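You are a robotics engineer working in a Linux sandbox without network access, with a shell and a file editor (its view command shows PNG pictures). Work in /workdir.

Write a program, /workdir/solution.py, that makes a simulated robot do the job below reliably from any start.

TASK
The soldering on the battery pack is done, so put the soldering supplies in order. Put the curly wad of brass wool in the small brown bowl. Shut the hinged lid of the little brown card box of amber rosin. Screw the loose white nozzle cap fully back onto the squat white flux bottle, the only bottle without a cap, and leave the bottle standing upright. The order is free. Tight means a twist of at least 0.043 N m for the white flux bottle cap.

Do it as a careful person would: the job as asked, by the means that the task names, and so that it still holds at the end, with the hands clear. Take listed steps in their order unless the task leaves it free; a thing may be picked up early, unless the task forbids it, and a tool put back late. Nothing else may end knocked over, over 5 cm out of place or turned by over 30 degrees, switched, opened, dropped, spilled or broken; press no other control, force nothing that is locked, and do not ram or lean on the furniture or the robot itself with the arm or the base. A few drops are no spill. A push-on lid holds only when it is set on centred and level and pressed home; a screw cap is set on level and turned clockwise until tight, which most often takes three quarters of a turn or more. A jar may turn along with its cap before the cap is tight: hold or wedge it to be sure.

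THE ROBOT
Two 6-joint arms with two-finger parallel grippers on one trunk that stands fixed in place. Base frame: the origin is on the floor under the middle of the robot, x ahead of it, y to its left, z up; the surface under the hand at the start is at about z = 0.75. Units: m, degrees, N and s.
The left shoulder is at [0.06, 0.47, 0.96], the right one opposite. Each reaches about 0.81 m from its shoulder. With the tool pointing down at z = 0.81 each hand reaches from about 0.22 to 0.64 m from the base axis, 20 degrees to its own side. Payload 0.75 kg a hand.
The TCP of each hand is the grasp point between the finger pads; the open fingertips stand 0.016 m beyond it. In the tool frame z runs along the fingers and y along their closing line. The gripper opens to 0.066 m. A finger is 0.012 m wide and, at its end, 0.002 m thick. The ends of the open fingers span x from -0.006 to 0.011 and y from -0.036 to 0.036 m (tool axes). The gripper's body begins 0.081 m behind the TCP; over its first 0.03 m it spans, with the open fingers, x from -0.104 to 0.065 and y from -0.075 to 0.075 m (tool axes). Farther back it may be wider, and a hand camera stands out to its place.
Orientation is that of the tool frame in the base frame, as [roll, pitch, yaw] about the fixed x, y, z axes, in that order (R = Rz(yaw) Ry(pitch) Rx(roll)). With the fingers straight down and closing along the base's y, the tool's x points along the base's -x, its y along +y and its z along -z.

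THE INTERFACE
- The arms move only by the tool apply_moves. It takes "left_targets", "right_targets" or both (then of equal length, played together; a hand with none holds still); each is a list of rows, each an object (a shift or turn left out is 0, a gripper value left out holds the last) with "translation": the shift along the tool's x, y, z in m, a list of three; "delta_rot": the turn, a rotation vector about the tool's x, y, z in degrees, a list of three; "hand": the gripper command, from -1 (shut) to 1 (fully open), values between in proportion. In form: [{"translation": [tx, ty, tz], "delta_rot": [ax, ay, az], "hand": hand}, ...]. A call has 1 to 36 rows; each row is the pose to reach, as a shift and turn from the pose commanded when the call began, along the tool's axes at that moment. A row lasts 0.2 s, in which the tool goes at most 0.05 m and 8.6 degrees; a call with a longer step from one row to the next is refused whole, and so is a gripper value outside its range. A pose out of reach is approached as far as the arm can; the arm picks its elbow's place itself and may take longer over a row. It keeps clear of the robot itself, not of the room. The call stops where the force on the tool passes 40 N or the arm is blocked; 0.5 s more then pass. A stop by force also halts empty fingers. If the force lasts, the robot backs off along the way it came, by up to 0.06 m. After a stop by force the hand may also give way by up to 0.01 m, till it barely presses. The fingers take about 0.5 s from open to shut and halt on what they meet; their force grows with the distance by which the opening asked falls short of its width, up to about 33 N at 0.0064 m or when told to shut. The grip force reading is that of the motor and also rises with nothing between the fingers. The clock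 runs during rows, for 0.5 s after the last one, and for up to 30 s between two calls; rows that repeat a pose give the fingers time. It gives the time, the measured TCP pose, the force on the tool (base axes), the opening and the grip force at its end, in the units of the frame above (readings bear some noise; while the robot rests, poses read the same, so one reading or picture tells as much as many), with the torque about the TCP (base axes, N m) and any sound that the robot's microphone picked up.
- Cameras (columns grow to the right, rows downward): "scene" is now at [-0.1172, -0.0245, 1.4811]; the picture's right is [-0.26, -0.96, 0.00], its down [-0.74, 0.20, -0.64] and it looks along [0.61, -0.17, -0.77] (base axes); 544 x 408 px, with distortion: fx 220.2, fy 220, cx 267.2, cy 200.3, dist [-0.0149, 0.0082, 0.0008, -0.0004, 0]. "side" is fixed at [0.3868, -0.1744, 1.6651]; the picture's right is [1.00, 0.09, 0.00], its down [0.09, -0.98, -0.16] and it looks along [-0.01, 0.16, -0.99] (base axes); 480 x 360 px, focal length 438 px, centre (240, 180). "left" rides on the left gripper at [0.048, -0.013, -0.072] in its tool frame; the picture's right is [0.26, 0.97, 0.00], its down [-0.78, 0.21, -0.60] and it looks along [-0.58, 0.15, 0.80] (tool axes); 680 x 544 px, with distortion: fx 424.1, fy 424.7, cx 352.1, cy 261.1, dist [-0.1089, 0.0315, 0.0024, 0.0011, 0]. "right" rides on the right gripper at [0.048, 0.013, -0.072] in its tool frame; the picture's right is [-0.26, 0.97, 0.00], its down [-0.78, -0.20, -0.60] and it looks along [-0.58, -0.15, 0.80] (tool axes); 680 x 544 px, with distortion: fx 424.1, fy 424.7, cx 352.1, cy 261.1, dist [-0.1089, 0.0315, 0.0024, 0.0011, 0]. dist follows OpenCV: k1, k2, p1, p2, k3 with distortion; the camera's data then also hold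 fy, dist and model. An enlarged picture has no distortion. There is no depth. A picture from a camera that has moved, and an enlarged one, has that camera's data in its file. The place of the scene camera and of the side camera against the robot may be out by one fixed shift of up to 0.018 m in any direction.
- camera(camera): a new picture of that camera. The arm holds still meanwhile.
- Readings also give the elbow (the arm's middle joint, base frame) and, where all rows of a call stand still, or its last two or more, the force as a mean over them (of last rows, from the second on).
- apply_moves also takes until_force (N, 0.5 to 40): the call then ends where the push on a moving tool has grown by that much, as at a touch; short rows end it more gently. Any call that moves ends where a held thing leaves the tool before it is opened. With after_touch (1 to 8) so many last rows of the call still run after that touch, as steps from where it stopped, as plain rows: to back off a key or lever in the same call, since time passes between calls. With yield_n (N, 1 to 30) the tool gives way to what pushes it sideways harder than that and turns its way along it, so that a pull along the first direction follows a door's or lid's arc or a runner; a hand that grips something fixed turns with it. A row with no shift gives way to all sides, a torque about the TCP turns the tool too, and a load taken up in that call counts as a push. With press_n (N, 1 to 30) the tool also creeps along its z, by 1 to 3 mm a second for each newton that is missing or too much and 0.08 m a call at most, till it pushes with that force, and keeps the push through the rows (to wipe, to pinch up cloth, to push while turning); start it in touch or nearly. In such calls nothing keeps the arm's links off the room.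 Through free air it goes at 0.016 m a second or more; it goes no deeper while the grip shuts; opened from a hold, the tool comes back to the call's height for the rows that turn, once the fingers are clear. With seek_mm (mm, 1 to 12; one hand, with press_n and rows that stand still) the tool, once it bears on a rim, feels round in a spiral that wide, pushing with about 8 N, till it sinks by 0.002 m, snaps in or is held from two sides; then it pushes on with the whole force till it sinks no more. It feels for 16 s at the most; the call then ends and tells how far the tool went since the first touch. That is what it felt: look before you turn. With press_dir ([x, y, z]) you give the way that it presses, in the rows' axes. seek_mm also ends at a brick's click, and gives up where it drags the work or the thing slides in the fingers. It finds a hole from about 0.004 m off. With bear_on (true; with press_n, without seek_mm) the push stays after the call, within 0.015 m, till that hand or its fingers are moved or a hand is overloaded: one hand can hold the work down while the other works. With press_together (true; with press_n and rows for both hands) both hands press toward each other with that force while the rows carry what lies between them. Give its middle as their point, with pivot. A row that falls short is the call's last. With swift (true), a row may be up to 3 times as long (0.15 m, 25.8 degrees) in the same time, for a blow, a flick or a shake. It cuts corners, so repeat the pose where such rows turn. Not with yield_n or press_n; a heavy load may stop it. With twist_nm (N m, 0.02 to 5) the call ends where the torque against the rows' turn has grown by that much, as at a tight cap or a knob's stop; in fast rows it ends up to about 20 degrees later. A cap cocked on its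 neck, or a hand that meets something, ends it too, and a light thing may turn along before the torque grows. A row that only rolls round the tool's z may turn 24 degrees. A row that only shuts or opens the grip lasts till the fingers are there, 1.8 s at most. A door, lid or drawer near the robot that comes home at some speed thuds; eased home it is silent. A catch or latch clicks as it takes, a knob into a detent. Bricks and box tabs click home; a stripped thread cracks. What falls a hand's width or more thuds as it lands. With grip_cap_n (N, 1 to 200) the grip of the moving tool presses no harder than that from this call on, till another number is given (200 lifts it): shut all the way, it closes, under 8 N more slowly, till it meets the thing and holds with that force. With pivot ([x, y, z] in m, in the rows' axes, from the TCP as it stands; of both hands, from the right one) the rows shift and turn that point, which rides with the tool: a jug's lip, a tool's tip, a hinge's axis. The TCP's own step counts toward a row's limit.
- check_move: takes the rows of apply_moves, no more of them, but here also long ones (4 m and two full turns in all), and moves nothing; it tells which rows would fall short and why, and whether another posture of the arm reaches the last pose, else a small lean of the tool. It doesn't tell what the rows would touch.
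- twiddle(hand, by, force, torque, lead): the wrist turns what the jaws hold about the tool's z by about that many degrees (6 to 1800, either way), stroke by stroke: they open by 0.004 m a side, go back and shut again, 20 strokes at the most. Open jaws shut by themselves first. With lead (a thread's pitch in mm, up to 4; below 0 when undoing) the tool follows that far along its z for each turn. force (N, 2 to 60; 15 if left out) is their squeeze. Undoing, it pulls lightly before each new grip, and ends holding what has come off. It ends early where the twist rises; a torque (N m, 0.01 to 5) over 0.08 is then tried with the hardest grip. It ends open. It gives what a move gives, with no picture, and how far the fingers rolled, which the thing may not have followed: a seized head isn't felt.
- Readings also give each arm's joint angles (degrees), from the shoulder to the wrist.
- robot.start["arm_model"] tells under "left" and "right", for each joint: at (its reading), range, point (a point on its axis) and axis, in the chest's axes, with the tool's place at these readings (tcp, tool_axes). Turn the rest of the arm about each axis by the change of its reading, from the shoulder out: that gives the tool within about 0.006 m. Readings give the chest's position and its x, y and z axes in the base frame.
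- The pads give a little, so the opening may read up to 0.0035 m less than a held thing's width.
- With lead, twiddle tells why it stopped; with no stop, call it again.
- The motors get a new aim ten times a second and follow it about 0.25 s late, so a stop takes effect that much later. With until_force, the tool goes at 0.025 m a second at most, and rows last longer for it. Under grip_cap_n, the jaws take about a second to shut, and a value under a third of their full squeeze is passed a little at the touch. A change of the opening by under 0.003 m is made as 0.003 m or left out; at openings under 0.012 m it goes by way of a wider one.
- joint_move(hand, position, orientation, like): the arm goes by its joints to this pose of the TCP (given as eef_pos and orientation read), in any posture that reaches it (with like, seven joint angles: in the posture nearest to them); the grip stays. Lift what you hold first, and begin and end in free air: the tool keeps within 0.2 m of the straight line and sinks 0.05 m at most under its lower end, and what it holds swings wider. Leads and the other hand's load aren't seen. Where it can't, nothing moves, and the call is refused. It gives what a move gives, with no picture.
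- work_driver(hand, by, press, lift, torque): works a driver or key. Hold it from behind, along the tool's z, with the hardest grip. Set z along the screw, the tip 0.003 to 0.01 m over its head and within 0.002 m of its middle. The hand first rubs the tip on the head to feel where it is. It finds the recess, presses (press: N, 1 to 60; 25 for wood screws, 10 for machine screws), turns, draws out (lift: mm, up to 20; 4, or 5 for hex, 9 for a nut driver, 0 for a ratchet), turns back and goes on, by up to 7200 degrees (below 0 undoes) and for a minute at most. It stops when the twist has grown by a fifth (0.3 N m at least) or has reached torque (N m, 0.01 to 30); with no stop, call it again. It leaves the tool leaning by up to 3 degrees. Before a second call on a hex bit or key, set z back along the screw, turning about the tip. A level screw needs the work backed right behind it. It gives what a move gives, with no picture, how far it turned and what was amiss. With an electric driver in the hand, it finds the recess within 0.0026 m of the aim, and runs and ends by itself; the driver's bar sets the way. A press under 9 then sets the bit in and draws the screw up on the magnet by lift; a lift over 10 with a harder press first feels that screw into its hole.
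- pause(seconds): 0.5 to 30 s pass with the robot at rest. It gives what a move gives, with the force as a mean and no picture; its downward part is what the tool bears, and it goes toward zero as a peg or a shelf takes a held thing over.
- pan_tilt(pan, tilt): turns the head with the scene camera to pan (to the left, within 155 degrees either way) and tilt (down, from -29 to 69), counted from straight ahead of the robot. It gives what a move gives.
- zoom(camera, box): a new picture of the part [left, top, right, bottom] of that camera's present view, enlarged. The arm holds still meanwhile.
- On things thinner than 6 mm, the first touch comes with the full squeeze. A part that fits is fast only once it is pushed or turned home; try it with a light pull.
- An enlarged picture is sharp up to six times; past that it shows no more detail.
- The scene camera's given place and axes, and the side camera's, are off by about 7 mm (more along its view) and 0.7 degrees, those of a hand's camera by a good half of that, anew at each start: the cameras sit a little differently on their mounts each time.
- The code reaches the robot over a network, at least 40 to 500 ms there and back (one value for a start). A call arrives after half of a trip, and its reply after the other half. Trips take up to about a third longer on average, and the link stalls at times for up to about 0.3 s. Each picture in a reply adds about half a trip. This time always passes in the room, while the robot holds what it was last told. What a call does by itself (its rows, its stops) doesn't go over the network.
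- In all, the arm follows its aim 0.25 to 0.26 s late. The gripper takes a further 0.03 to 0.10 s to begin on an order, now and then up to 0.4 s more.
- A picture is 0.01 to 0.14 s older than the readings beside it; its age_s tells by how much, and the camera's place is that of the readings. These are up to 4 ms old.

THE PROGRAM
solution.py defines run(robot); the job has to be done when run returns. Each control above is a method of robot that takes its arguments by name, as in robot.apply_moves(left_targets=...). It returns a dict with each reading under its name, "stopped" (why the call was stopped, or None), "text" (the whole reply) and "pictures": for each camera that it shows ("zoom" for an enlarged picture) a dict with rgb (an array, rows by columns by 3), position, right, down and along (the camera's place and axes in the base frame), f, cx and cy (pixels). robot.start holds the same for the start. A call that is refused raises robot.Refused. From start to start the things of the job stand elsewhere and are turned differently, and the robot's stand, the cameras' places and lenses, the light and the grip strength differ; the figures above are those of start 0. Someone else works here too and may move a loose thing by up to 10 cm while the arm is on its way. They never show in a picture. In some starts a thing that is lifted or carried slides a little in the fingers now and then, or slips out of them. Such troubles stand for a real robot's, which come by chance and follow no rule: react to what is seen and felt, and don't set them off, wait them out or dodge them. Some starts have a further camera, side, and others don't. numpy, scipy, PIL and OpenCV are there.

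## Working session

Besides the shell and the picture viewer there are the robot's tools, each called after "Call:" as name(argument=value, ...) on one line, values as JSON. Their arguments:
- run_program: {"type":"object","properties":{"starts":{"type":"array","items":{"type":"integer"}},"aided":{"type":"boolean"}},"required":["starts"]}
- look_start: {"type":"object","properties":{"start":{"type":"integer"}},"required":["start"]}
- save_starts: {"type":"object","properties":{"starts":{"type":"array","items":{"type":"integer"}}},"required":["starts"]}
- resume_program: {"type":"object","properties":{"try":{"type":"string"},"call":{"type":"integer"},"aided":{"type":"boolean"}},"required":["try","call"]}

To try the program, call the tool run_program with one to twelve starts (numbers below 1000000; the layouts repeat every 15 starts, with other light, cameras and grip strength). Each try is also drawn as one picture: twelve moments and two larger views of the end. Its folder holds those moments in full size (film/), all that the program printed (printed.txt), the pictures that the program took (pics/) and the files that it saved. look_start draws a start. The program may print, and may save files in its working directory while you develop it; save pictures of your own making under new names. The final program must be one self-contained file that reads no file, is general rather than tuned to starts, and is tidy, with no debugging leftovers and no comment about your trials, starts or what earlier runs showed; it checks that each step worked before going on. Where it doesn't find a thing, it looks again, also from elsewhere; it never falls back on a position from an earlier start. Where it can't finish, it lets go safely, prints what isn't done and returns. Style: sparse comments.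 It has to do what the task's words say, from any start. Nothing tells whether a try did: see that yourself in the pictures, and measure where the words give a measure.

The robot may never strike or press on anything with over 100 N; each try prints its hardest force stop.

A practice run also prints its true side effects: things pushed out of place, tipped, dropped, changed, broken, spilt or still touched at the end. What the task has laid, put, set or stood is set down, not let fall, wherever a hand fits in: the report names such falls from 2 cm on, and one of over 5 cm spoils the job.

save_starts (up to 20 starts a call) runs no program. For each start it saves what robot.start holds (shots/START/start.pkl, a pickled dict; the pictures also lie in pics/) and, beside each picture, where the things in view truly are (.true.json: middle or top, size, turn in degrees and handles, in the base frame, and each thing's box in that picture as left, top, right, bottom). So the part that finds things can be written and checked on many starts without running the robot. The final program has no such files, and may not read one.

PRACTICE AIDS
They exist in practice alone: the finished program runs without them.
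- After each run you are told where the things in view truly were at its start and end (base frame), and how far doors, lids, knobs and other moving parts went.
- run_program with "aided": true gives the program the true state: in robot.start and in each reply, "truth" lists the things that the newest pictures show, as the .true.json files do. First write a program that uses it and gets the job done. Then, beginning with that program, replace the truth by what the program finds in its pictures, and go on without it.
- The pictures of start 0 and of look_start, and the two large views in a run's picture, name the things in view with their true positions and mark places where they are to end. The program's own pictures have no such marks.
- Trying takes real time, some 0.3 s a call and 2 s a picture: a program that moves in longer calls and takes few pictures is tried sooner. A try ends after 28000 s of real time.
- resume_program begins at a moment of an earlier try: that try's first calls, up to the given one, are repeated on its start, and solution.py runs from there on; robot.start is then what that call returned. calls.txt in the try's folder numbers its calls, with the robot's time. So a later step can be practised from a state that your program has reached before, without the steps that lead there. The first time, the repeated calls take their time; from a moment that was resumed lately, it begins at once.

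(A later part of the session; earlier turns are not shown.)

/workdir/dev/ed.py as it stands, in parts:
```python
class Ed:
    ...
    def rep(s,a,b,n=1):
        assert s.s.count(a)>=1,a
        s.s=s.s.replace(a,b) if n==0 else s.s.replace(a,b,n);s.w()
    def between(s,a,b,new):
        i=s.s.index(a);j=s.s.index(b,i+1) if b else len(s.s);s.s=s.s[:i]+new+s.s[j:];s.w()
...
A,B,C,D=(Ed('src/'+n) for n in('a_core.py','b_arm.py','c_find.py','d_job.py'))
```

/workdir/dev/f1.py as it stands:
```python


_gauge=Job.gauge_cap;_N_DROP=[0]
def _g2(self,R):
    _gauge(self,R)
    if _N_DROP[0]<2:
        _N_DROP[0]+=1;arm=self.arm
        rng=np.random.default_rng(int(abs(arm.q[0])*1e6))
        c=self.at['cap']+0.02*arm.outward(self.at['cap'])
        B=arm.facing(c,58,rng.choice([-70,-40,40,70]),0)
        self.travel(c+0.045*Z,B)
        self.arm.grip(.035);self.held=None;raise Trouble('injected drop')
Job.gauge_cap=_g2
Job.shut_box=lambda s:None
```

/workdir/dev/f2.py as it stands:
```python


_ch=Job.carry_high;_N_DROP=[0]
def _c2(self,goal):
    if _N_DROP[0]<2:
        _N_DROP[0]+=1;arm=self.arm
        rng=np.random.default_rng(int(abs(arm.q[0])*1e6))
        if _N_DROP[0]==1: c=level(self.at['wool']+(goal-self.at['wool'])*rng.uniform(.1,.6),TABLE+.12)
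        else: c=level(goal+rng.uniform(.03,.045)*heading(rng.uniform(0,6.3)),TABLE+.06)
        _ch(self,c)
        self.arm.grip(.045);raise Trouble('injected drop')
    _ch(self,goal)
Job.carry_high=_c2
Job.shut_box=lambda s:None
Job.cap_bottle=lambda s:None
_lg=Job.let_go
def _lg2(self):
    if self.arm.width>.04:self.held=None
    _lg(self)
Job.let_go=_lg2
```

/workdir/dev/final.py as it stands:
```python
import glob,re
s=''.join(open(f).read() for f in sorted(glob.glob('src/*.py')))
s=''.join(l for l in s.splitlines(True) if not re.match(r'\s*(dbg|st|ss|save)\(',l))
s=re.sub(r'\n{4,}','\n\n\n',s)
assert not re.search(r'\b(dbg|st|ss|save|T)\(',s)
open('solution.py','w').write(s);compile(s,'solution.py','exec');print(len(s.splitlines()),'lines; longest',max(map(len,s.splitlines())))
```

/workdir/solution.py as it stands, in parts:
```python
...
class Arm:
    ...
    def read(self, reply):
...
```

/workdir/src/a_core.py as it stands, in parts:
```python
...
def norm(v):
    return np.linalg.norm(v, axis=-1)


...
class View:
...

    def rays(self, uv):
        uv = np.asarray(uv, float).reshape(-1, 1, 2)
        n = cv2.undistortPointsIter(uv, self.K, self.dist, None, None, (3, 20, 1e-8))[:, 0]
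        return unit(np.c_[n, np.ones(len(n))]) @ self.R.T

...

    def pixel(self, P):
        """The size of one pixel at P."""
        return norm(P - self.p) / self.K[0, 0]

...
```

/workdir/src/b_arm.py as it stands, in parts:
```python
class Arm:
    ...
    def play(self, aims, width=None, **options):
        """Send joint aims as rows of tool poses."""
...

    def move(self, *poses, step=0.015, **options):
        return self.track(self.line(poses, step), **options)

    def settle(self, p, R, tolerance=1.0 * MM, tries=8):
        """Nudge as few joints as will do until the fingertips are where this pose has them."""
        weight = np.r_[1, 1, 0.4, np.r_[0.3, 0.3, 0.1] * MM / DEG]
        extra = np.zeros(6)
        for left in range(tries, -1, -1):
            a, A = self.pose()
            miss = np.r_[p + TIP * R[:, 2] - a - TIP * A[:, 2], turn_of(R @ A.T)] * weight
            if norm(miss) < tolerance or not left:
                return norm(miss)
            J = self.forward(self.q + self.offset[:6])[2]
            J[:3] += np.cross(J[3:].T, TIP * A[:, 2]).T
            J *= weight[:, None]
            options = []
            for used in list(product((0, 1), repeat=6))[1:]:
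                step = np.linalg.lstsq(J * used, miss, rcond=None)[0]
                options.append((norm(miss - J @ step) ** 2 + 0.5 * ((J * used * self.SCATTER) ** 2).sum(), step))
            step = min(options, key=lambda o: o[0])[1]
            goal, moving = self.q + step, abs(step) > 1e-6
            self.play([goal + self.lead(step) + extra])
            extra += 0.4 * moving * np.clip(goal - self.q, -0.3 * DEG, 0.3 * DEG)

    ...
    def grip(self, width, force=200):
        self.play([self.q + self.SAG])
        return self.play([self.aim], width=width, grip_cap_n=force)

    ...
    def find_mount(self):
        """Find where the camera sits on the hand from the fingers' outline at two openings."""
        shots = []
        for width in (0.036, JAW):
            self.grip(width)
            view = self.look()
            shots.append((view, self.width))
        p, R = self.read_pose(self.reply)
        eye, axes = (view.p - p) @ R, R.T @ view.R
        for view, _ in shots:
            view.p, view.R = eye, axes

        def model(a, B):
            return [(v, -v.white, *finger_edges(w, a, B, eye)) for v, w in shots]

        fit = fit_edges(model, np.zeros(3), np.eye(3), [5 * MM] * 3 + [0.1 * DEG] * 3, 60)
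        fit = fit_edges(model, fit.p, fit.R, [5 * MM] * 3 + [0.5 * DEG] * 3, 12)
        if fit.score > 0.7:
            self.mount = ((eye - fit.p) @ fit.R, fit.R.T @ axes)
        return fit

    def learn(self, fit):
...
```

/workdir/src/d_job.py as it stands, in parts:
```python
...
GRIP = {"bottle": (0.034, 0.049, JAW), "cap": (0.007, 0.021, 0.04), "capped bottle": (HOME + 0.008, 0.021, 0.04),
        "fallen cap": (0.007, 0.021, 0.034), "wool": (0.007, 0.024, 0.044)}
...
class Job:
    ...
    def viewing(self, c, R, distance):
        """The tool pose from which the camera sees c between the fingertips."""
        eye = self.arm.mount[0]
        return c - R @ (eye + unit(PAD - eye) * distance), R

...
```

```bash
cd /workdir && sed -n 900,1290p solution.py; awk 'length>120{print FILENAME": "FNR": "length}' solution.py
```

```text
            options = []
            for cost, *stance in stances:
                R = arm.facing(self.at[name], *stance)
                options.append((cost, [grasp(R, back), grasp(R), grasp(R, above=0.02)]))
            p, R = self.best(options, width, [name])[0]
            self.travel(p, R, width)
            if self.shifted(name, arm.look()) > 0.015:
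                continue
            self.go(grasp(R, 0.7 * back), grasp(R, above=0.004), step=0.008)
            if self.shifted(name, arm.look()) > 0.005:
                continue
            arm.settle(*grasp(R), 2 * MM if width == JAW else MM)
            if self.shifted(name, arm.look()) > 0.003:
                continue
            if self.clasp(name, 14, 0.004):
                self.hold.p[1] = 0
                return
        raise Trouble(f"the {name} could not be gripped")

    def check_hold(self):
        """See how the bottle or the cap sits in the fingers now, and tell how clearly."""
        view, (a, A) = self.arm.look(), self.arm.pose()
        fits = [fit_body(view, PROFILE[self.held], a + A @ self.hold.p - slid * MM * Z, A @ self.hold.R,
                         np.r_[0.2 * MM, 0.05 * MM, 0.2 * MM, 0.003, 0.008, 0.001] * reach, reach, A, either)
                for slid, (reach, either) in product((0, 3, 7, 12), ((5, 5), (12, 12), (25, 3)))]
        fit = max(fits, key=lambda f: f.score)
        if fit.score > 0.6:
            self.hold = Fit((fit.p - a) @ A, A.T @ fit.R)
        return fit.score

    def holding_at(self, p, R):
        """The tool pose near R that has the held thing upright with its foot at p."""
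        R = align(R @ self.hold.axis, Z) @ R
        return p - R @ self.hold.p, R

    def swung(self, goal, spin):
        """The turn about the vertical with which the hand reaches over to goal."""
        return turn_of(align(self.arm.outward(self.arm.pose()[0]), self.arm.outward(goal))) + spin * DEG * Z

    def carry_high(self, goal):
        A = self.arm.pose()[1]
        options = [(abs(spin) / 200, [self.holding_at(goal, turn(self.swung(goal, spin)) @ A)])
                   for spin in range(-90, 91, 15)]
        self.travel(*self.best(options, self.arm.width)[0])

    def carry_low(self, goal):
        """Take the held thing to goal, around what stands in the way if that can be done."""
        a, A = self.arm.pose()
        p = a + A @ self.hold.p
        aside = unit(np.cross(Z, goal - p))
        options = []
        for lift, detour, spin in product((0.015, 0.05, 0.085), (0, -0.04, 0.04, -0.08, 0.08), range(-90, 91, 15)):
            start, end = level(p, TABLE + lift), level(goal, TABLE + lift)
            way = start, (start + end) / 2 + detour * aside, end
            poses = [self.holding_at(c, turn(k / 2 * self.swung(goal, spin)) @ A) for k, c in enumerate(way)]
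            options.append((20 * lift + 4 * abs(detour) + abs(spin) / 200, poses))
        poses = self.best(options, self.arm.width)
        self.go(poses[0], step=0.008)
        self.go(*poses[1:], self.holding_at(goal, poses[-1][1]))

    def release(self, width):
        a, A = self.arm.pose()
        self.at[self.held] = level(a + A @ self.hold.p, TABLE)
        self.held = None
        self.arm.grip(width)

    def put(self, goal):
        arm, name = self.arm, self.held
        if name in PROFILE:
            self.check_hold()
        R = arm.pose()[1]
        self.go(self.holding_at(goal + 0.008 * Z, R), self.holding_at(goal - 0.002 * Z, R), step=0.004)
        self.release(GRIP[name][2])
        self.withdraw(BULK[name][-1][1])

    def spot_for(self, name, origin):
        """A clear, dark place on the bench over which the tool can point straight down."""
        arm = self.arm
        c = level(arm.shoulder, TABLE) + (NEAR - 0.04) * arm.outward(origin)
        view = self.watch(c, 0.33)
        P, room = free_room(view, c, 0.16)
        others = self.at.keys() - {name, "fallen " + name}
        for other in others:
            room = np.minimum(room, norm(P - self.at[other]) - BULK[other][0][0])
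        cost = (norm(P - origin) + 3 * abs(norm((P - arm.shoulder)[..., :2]) - NEAR + 0.04)
                + 20 * np.maximum(BULK[name][0][0] + 0.02 - room, 0)
                + sample(blur(view.white, 20), view.project(P)) / 600)
        for other in others & PROFILE.keys():
            cost += 5 * np.maximum(0.09 - norm(P - self.at[other]), 0)
        best = np.unravel_index(cost.argmin(), cost.shape)
        if room[best] < BULK[name][0][0]:
            raise Trouble(f"there is no room for the {name}")
        return P[best]

    def take_fallen_cap(self):
        """Grip the cap across its axis, with the hand leaning toward its nozzle as far as may be."""
        axis, stances = self.axis["fallen cap"], []
        for tilt, swing in product(range(0, 46, 5), range(-90, 91, 10)):
            R = self.arm.facing(self.at["fallen cap"], tilt, swing)
            x, y, z = axis @ R
            sideways = abs(unit(np.cross(axis, R[:, 2]))[2])
            if sideways < 0.3:
                roll = np.arctan2(y, x) / DEG
                stances += [(6 + 8 * z + 4 * sideways, tilt, swing, roll + flip) for flip in (0, 180)]
        self.take("fallen cap", stances)

    def stand_cap(self):
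        """Set the fallen cap on its rim, or else lay it so that the next grip can."""
        arm = self.arm
        for _ in range(3):
            self.search("fallen cap")
            self.need("fallen cap")
            goal = self.spot_for("cap", self.at["fallen cap"])
            self.take_fallen_cap()
            self.held, self.at["cap"] = "cap", self.at.pop("fallen cap")
            leans = [arm.facing(goal, *stance) for stance in product(range(15, 56, 4), range(-60, 61, 15), (0, 180))]
            leans = [(4 * angle(R @ self.hold.axis, Z), R) for R in leans if angle(R @ self.hold.axis, Z) < 36 * DEG]
            spins = [turn(spin * DEG * Z) @ arm.pose()[1] for spin in range(0, 360, 15)]
            options = []
            for cost, R in leans + [(8 + 3 * arm.outward(goal) @ R @ self.hold.axis, R) for R in spins]:
                p = goal + rest_height(CAP, R @ self.hold.axis) * Z - R @ self.hold.p
                options.append((cost, [(p + 0.02 * Z, R), (p, R)]))
            above, down = self.best(options, arm.width)
            self.travel(*above)
            self.go(down, step=0.004)
            self.release(GRIP["cap"][2])
            self.withdraw(CAP[-1, 1])
            if self.sight("cap", self.watch(goal, 0.22), 0.05):
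                return
            self.at["fallen cap"] = self.at.pop("cap")
        raise Trouble("the cap cannot be stood up")

    def far(self, name):
        return norm(level(self.at[name] - self.arm.shoulder)) > NEAR

    def bring_near(self, name):
        self.need(name)
        if self.far(name):
            goal = self.spot_for(name, self.at[name])
            self.take(name, [(tilt / 80 + abs(swing) / 300 + roll / 600, tilt, swing, roll)
                             for tilt, swing, roll in product(range(0, 61, 3), range(-60, 61, 15), (0, 180))])
            self.carry_low(goal + 0.012 * Z)
            self.put(goal)
            if self.shifted(name, self.arm.look()) > 0.02:
                raise Trouble(f"the {name} does not stand where it was put")

    # The wool

    def pinch_of(self, R):
        """Where across the wool jaws of this heading close best, and how badly."""
        across = unit(level(R[:, 1]))
        along = np.cross(Z, across)
        s, t = self.curls @ along, self.curls @ across
        strip = t[abs(s - s.mean()) < 0.006]
        return 100 * np.ptp(strip), s.mean() * along + (strip.min() + strip.max()) / 2 * across

    def take_wool(self):
        arm, width = self.arm, GRIP["wool"][2]
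        tips = np.array([(x, y, TIP) for x in (-0.002, 0.008) for y in (-width / 2, width / 2)])

        def grasp(R):
            cost, middle = self.pinch_of(R)
            g = level(self.at["wool"] + middle - R @ (0.003, 0, 0.012), self.at["wool"][2] + MM - (tips @ R[2]).min())
            return cost + 5 * abs(R[2, 1]), g

        for _ in range(6):
            options = []
            for tilt, swing, roll in product(range(0, 50, 6), range(-75, 76, 15), (0, 25, -25, 50, -50, 155, -155, 180)):
                R = arm.facing(self.at["wool"], tilt, swing, roll)
                cost, g = grasp(R)
                options.append((cost + tilt / 60, [self.viewing(self.at["wool"], R, 0.19), (g - 0.04 * R[:, 2], R), (g, R)]))
            above, R = self.best(options, width, ["wool"] + ["bowl"] * self.over_bowl(self.at["wool"]))[0]
            self.travel(above, R, JAW)
            if self.shifted("wool", arm.look()) > 0.015:
                continue
            g = grasp(R)[1]
            self.go((g - 0.04 * R[:, 2], R), (g + 0.004 * Z, R), step=0.008, width=width)
            arm.settle(g, R, MM, 2)
            if self.clasp("wool", 14, 0.0085):
                return
        raise Trouble("the wool could not be gripped")

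    def wool_in_bowl(self):
        for slant in (0, 25):
            view = self.watch(self.at["bowl"], 0.24, slant)
            if self.sight("bowl", view, 0.12) and self.sight("wool", view, 0.04, self.at["bowl"]):
                off = norm((self.curls + self.at["wool"] - self.at["bowl"])[:, :2])
                return (off < 0.046).mean() > 0.95
        return False

    def stow_wool(self):
        arm = self.arm
        self.survey("bowl", "wool")
        if self.over_bowl(self.at["wool"]) and self.wool_in_bowl():
            return
        self.take_wool()
        for _ in range(5):
            self.carry_high(self.at["bowl"] + 0.045 * Z)
            R = arm.pose()[1]
            if self.shifted("bowl", arm.look()) < 0.015:
                self.go(self.holding_at(self.at["bowl"] + 0.033 * Z, R), step=0.006)
                if self.shifted("bowl", arm.look()) < 0.005:
                    break
        else:
            raise Trouble("the bowl does not stay put")
        arm.settle(*self.holding_at(self.at["bowl"] + 0.03 * Z, R), 2 * MM, 3)
        self.go(self.holding_at(self.at["bowl"] + 0.01 * Z, R), step=0.004)
        self.release(arm.width + 0.016)
        self.withdraw(0.05)
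        if not self.wool_in_bowl():
            raise Trouble("it does not lie in the bowl")

    # The rosin box

    def sweep_lid(self):
        """Draw one fingertip along the lid's arc from behind, and press the lid down."""
        arm, width = self.arm, 0.024
        arc = [(0.033, 0, 0.06), (0.033, 0, 0.033), lid_point(90 * DEG, 0.02)]
        arc += [lid_point(a * DEG, 0.02, 0.002) for a in (70, 50, 30, 15, 0)]

        def sweep(R):
            tip = R @ (0.003, np.sign(R[:, 1] @ self.box.R[:, 0]) * width / 2, TIP)
            return [(self.box.p + self.box.R @ a - tip, R) for a in arc]

        options = []
        for tilt, swing, roll in product(range(5, 61, 5), range(-60, 61, 15), range(-170, 181, 10)):
            R = arm.facing(self.box.p, tilt, swing, roll)
            askew = np.arccos(min(1, abs(R[:, 1] @ self.box.R[:, 0]))) / DEG
            if askew < 45:
                options.append((tilt / 80 + (askew / 20) ** 2 + 0.5 * (R[2, 0] < 0), sweep(R)))
        above, R = self.best(options, width, ["box", "wool"])[0]
        self.travel(above + self.box.R @ (-0.025, 0, 0.025), R, JAW)
        view = arm.look()
        if angle(view.p - self.box.p, Z) < 25 * DEG:
            self.sight("box", view)
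        poses = sweep(R)
        self.go(poses[0], step=0.008, width=width)
        self.go(*poses[1:], step=0.004)
        arm.play([arm.q + arm.bearing(3)] * 3)
        p = arm.pose()[0]
        self.go((p + 0.03 * Z, R), step=0.008)
        return p[2] - poses[-1][0][2] < 0.006

    def shut_box(self):
        self.survey(*([] if self.box else ["box"]))
        pressed = False
        for _ in range(5):
            view = self.watch(self.box.p, 0.22, 0)
            if not self.sight("box", view, 0.1, self.box.p):
                if not label_shown(view, self.box):
                    self.survey("box")
                    continue
                if pressed:
                    return
            pressed = self.sweep_lid()
        raise Trouble("the lid does not stay shut")

    # The cap

    def look_past_cap(self):
        view = self.arm.look()
        a, A = self.arm.pose()
        view.hide(outline(CAP + (MM, 0), a + A @ self.hold.p, A @ self.hold.R, view.p, MM)[0])
        return view

    def gauge_cap(self, R):
        """Measure the cap's hold beside the bottle's neck, against a ground that shows it well."""
        scores = []
        for aside in ((-0.022, 0, 0), (0.02, 0.055, 0), (0.02, -0.055, 0)):
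            self.go(self.holding_at(self.at["bottle"] + ABOVE + R @ aside, R), step=0.01)
            scores.append(self.check_hold())
            if scores[-1] > 0.85:
                break
        if max(scores) < 0.6 or angle(self.hold.axis, -Z) > 3.5 * DEG or abs(self.hold.p[0] - PAD[0]) > 0.003:
            raise Trouble("the cap sits askew in the fingers")

    def seat_cap(self):
        """Set the cap on the neck, so that it sinks down to the thread."""
        arm = self.arm
        self.take("cap", [(abs(roll + 90) / 600, 0, 0, roll) for roll in range(-150, 151, 15)])
        arm.grip(0)
        R = arm.facing(self.at["bottle"], roll=-STROKE)
        self.travel(*self.holding_at(self.at["bottle"] + ABOVE - 0.022 * R[:, 0], R))
        for k in range(10):
            self.gauge_cap(R)
            for over, slack in ((ABOVE, 0.02), ((NECK + 0.005) * Z, 0.005)):
                self.go(self.holding_at(self.at["bottle"] + over, R), step=0.004)
                if self.shifted("bottle", self.look_past_cap()) > slack:
                    raise Trouble("the bottle has moved")
            mouth = self.at["bottle"] + (NECK + 0.0025) * Z + (k > 2) * MM * heading(2.4 * k - 3)
            arm.settle(*self.holding_at(mouth, R), 0.5 * MM, 12)
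            # The last stretch is made with the shoulder alone, so that friction holds the other joints still.
            rise = np.eye(6)[1] / arm.forward(arm.q)[2][2, 1]
            self.follow([arm.q - depth * rise for depth in (0.004, 0.008, 0.012)])
            a, A = arm.pose()
            if (a + A @ self.hold.p)[2] < TABLE + (NECK + SEATED) / 2:
                self.at["capped bottle"] = self.at.pop("bottle")
                del self.at["cap"]
                self.held, self.lags = "capped bottle", []
                return
            self.go(self.holding_at(self.at["bottle"] + ABOVE, R), step=0.004)
        raise Trouble("the cap does not go onto the neck")

    def screw_cap(self):
        """Turn the cap clockwise for one stroke, wedging the bottle on the bench; tell whether it is tight."""
        arm, base = self.arm, self.arm.q
        while arm.q[5] < (STROKE - 10) * DEG:
            aim = base + arm.bearing(np.clip(len(self.lags) - 7, 8, 21))
            aim[5] = arm.q[5] + 20 * DEG
            stop = arm.play([aim])
            if stop:
                raise Trouble("the arm stopped: " + stop)
            # The wrist trails its aim in proportion to the twist; the first, free turns show its own friction.
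            self.lags.append(aim[5] - arm.q[5])
            twist = (np.median(self.lags[-5:]) - np.mean(self.lags[:8])) * arm.STIFFNESS[5]
            if len(self.lags) > 10 and twist > 1.8 * TIGHT:
                return True
        return False

    def cap_height(self):
        """How high on the bottle the cap's rim is; without bound if the neck is bare."""
        name = "bottle" if "bottle" in self.at else "capped bottle"
        view = self.watch(self.at[name] + 0.05 * Z, 0.2, 55)
        if self.shifted(name, view) > 0.02:
            raise Trouble("the bottle has moved")
        p = self.at.pop(name)
        shapes = {np.inf: BOTTLE, **{rim: capped(rim) for rim in np.arange(HOME - MM, NECK - MM / 2, MM)}}
        rim = max(shapes, key=lambda rim: fit_body(view, shapes[rim], p, np.eye(3), [0.003] * 3 + [0.01] * 3).support)
        self.at["bottle" if rim > NECK else "capped bottle"] = p
        return rim

    def cap_bottle(self):
        self.survey()
        if "capped bottle" in self.at and self.far("capped bottle"):
            self.at["bottle"] = self.at.pop("capped bottle")
        if "capped bottle" not in self.at:
            self.bring_near("bottle")
        if "cap" in self.at or self.cap_height() > NECK:
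            if "cap" not in self.at:
                self.stand_cap()
            self.bring_near("cap")
            self.seat_cap()
        for _ in range(3):
            if not self.held:
                self.take("capped bottle", [(0, 0, 0, -STROKE)])
            tight = self.screw_cap()
            self.release(GRIP["cap"][2])
            self.withdraw(0.045)
            if tight and self.cap_height() < (HOME + SEATED) / 2:
                return
        raise Trouble("the cap does not come tight")

    def let_go(self):
        """Put back what is still in the hand, open it and lift it clear."""
        arm = self.arm
        with suppress(Trouble, self.robot.Refused):
            arm.play([arm.aim] * 3)
            if self.held in ("bottle", "cap", "wool") and arm.width > 0.004:
                home = self.at[self.held]
                (self.carry_high if self.held == "wool" else self.carry_low)(home + 0.012 * Z)
                self.put(home)
        self.held = None
        with suppress(Trouble, self.robot.Refused):
            arm.grip(min(JAW, arm.width + 0.02))
            self.go(self.raised(*arm.pose()))

    def park(self):
        rest = level(self.arm.shoulder, TABLE + 0.25) + 0.4 * self.arm.outward(BENCH[0])
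        self.travel(rest, self.arm.facing(rest))


def run(robot):
    job = Job(robot)
    todo = {job.prepare: "the arm is not ready", job.stow_wool: "the wool is not in the bowl",
            job.shut_box: "the rosin box is not shut", job.cap_bottle: "the flux bottle is not capped"}
    reasons = {}
    for _, step, _ in product(range(3), list(todo), range(3)):
        if step in todo and (step == job.prepare or job.arm.mount):
            try:
                step()
                del todo[step]
            except (Trouble, robot.Refused) as trouble:
                reasons[step] = trouble
                job.let_go()
    with suppress(Trouble, robot.Refused):
        job.park()
    for step, what in todo.items():
        print(f"Not done: {what} ({reasons.get(step, 'not tried')}).")
solution.py: 1067: 121
solution.py: 1070: 125
```

```bash
cd /workdir && cat dev/ed.py && grep -n "\.move(\|find_mount\|\.settle(\|\.grip(\|\.reply\|\.shown\|\.cov" src/*.py dev/x_common.py dev/f1.py dev/f2.py; python3 -m pyflakes solution.py 2>&1 | head; python3 - <<'E'
import ast,re
s=open('/workdir/solution.py').read()
t=ast.parse(s)
for n in ast.walk(t):
    if isinstance(n,(ast.FunctionDef,ast.ClassDef)):
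        if len(re.findall(r'\b'+n.name+r'\b',s))<2: print('unused',n.name)
for n in t.body:
    if isinstance(n,ast.Assign):
        for x in ast.walk(n.targets[0]):
            if isinstance(x,ast.Name) and len(re.findall(r'\b'+x.id+r'\b',s))<2: print('unused',x.id)
for f in ast.walk(t):
    if isinstance(f,ast.FunctionDef):
        st={x.id for x in ast.walk(f) if isinstance(x,ast.Name) and isinstance(x.ctx,ast.Store)}|{a.arg for a in f.args.args}
        ld={x.id for x in ast.walk(f) if isinstance(x,ast.Name) and isinstance(x.ctx,ast.Load)}
        u=st-ld-{'_','self'}
        if u: print(f.name,u)
E
grep -n "^\s*\(dbg\|st\|ss\|save\)(" src/*.py | cut -c1-200
```

```text
class Ed:
    def __init__(s,f):s.f=f;s.s=open(f).read()
    def rep(s,a,b,n=1):
        assert s.s.count(a)>=1,a
        s.s=s.s.replace(a,b) if n==0 else s.s.replace(a,b,n);s.w()
    def between(s,a,b,new):
        i=s.s.index(a);j=s.s.index(b,i+1) if b else len(s.s);s.s=s.s[:i]+new+s.s[j:];s.w()
    def w(s):open(s.f,'w').write(s.s)
A,B,C,D=(Ed('src/'+n) for n in('a_core.py','b_arm.py','c_find.py','d_job.py'))
src/a_core.py:136:        self.clear &= 1 - cv2.dilate(self.cover(P), np.ones((7, 7), np.uint8))
src/a_core.py:209:        return self.support * min(1, self.shown / 0.5)
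src/b_arm.py:35:        self.reply = reply
src/b_arm.py:193:    def find_mount(self):
src/b_arm.py:197:            self.grip(width)
src/b_arm.py:200:        p, R = self.read_pose(self.reply)
src/b_arm.py:219:        noise = fit.cov[2:5, 2:5] + np.diag([0.6 * MM, 0.2 * DEG, 0.2 * DEG]) ** 2
src/c_find.py:70:        return view.cover(np.array([a + side * BOX[1] * Y for a in section for side in (-1, 1)]) @ box.R.T + box.p)
src/c_find.py:134:    middle, axes = P[patch][:, :2].mean(0), np.linalg.eigh(np.cov(P[patch][:, :2].T))[1][:, ::-1]
src/d_job.py:36:            self.arm.find_mount()
src/d_job.py:142:        dbg('body', fit.score, fit.shown, fit.p[2] / MM)
src/d_job.py:219:        arm.grip(0, force)
src/d_job.py:222:            arm.grip(width)
src/d_job.py:249:            arm.settle(*grasp(R), 2 * MM if width == JAW else MM)
src/d_job.py:304:        self.arm.grip(width)
src/d_job.py:420:            arm.settle(g, R, MM, 2)
src/d_job.py:450:        arm.settle(*self.holding_at(self.at["bowl"] + 0.03 * Z, R), 2 * MM, 3)
src/d_job.py:528:        arm.grip(0)
src/d_job.py:538:            arm.settle(*self.holding_at(mouth, R), 0.5 * MM, 12)
src/d_job.py:618:            arm.grip(min(JAW, arm.width + 0.02))
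dev/x_common.py:7:    r=arm.reply;s=arm.side
dev/x_common.py:17:    r=arm.reply
dev/f1.py:12:        self.arm.grip(.035);self.held=None;raise Trouble('injected drop')
dev/f2.py:11:        self.arm.grip(.045);raise Trouble('injected drop')
python3.13: No module named pyflakes
unused run
unused on_plane
unused move
src/c_find.py:99:    dbg('label', float(b / r), float(min(r, b) / bench))
src/c_find.py:128:    dbg('bowl', float(score.max()), P.reshape(-1, 3)[score.argmax()])
src/c_find.py:155:    dbg('wool', float(best * 10))
src/d_job.py:86:        dbg('best', least, self.arm.posture(*choice[0]) / DEG)
src/d_job.py:142:        dbg('body', fit.score, fit.shown, fit.p[2] / MM)
src/d_job.py:174:                dbg('lying', fit.score, fit.axis)
src/d_job.py:178:        dbg('sight', name, radius, p is not None and p / MM, p is not None and (p - centre)[:2] / MM, T(name))
src/d_job.py:220:        st(arm, 'clasp')
src/d_job.py:250:            dbg('settled', (arm.pose()[0] - grasp(R)[0]) / MM)
src/d_job.py:265:        dbg('hold', (fit.p - a) @ A / MM, fit.axis @ A / DEG, fit.score, T(self.held))
src/d_job.py:312:        st(arm, 'down')
src/d_job.py:331:        dbg('spot', P[best] / MM, room[best] / MM)
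src/d_job.py:367:            dbg('stand', down[1] @ self.hold.axis, arm.look() and T('cap'))
src/d_job.py:421:            dbg('settled', (arm.pose()[0] - g) / MM, arm.look() and T('wool'))
src/d_job.py:431:                dbg('in bowl', (self.at["wool"] - self.at["bowl"]) / MM, off.max() / MM, T('wool'))
src/d_job.py:452:        st(arm, 'wool down'); dbg(arm.look() and T('wool'), T('bowl'))
src/d_job.py:485:        st(arm, 'lid'); dbg('LID', (arm.pose()[0] - poses[-1][0]) / MM, R[2, 0])
src/d_job.py:500:                    dbg('SHUT', T('lid'), T('box'))
src/d_job.py:539:            dbg('hover', (arm.pose()[0] - self.holding_at(self.at["bottle"] + NECK * Z, R)[0]) / MM, arm.look() and T('cap'), T('bottle'))
src/d_job.py:544:            dbg('seat', (a + A @ self.hold.p - self.at['bottle']) / MM, arm.look() and T('cap'), T('bottle')); st(arm, 'st')
src/d_job.py:560:            ss(arm)
src/d_job.py:567:                dbg('lags', np.array(self.lags) / DEG)
src/d_job.py:580:        dbg('END', rim / MM, T('cap'), T('bottle'))
src/d_job.py:598:            save(self)
src/d_job.py:611:            st(arm, 'letgo')
src/d_job.py:633:            dbg('STEP', step.__name__); save(job)
src/d_job.py:638:                dbg('TROUBLE', trouble)
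```

```bash
cd /workdir && cp -r src src_bak_030 && python3 - <<'E'
exec(open('dev/ed.py').read())
import re
A.between('    def rays(self, uv):','    def pixel(self, P):','')
B.between('    def move(self, *poses','    def settle(','')
B.rep('''                return norm(miss)
''','''                return
''')
B.rep('''        return self.play([self.aim], width=width, grip_cap_n=force)''','''        self.play([self.aim], width=width, grip_cap_n=force)''')
B.rep('''fit.R.T @ axes)
        return fit
''','''fit.R.T @ axes)
''')
B.rep('''        for left in range(tries, -1, -1):''','''        for _ in range(tries):''')
B.rep(''' < tolerance or not left:''',''' < tolerance:''')
D.rep('''            for tilt, swing, roll in product(range(0, 50, 6), range(-75, 76, 15), (0, 25, -25, 50, -50, 155, -155, 180)):
''','''            for tilt, swing, roll in product(range(0, 50, 6), range(-75, 76, 15), rolls):
''')
D.rep('''        arm, width = self.arm, GRIP["wool"][2]
''','''        arm, width = self.arm, GRIP["wool"][2]
        rolls = 0, 25, -25, 50, -50, 155, -155, 180
''')
D.rep('''                options.append((cost + tilt / 60, [self.viewing(self.at["wool"], R, 0.19), (g - 0.04 * R[:, 2], R), (g, R)]))
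''','''                way = [self.viewing(self.at["wool"], R, 0.19), (g - 0.04 * R[:, 2], R), (g, R)]
                options.append((cost + tilt / 60, way))
''')
E
grep -n "rays(" src/*.py; python3 dev/final.py
```

```text
1276 lines; longest 118
```

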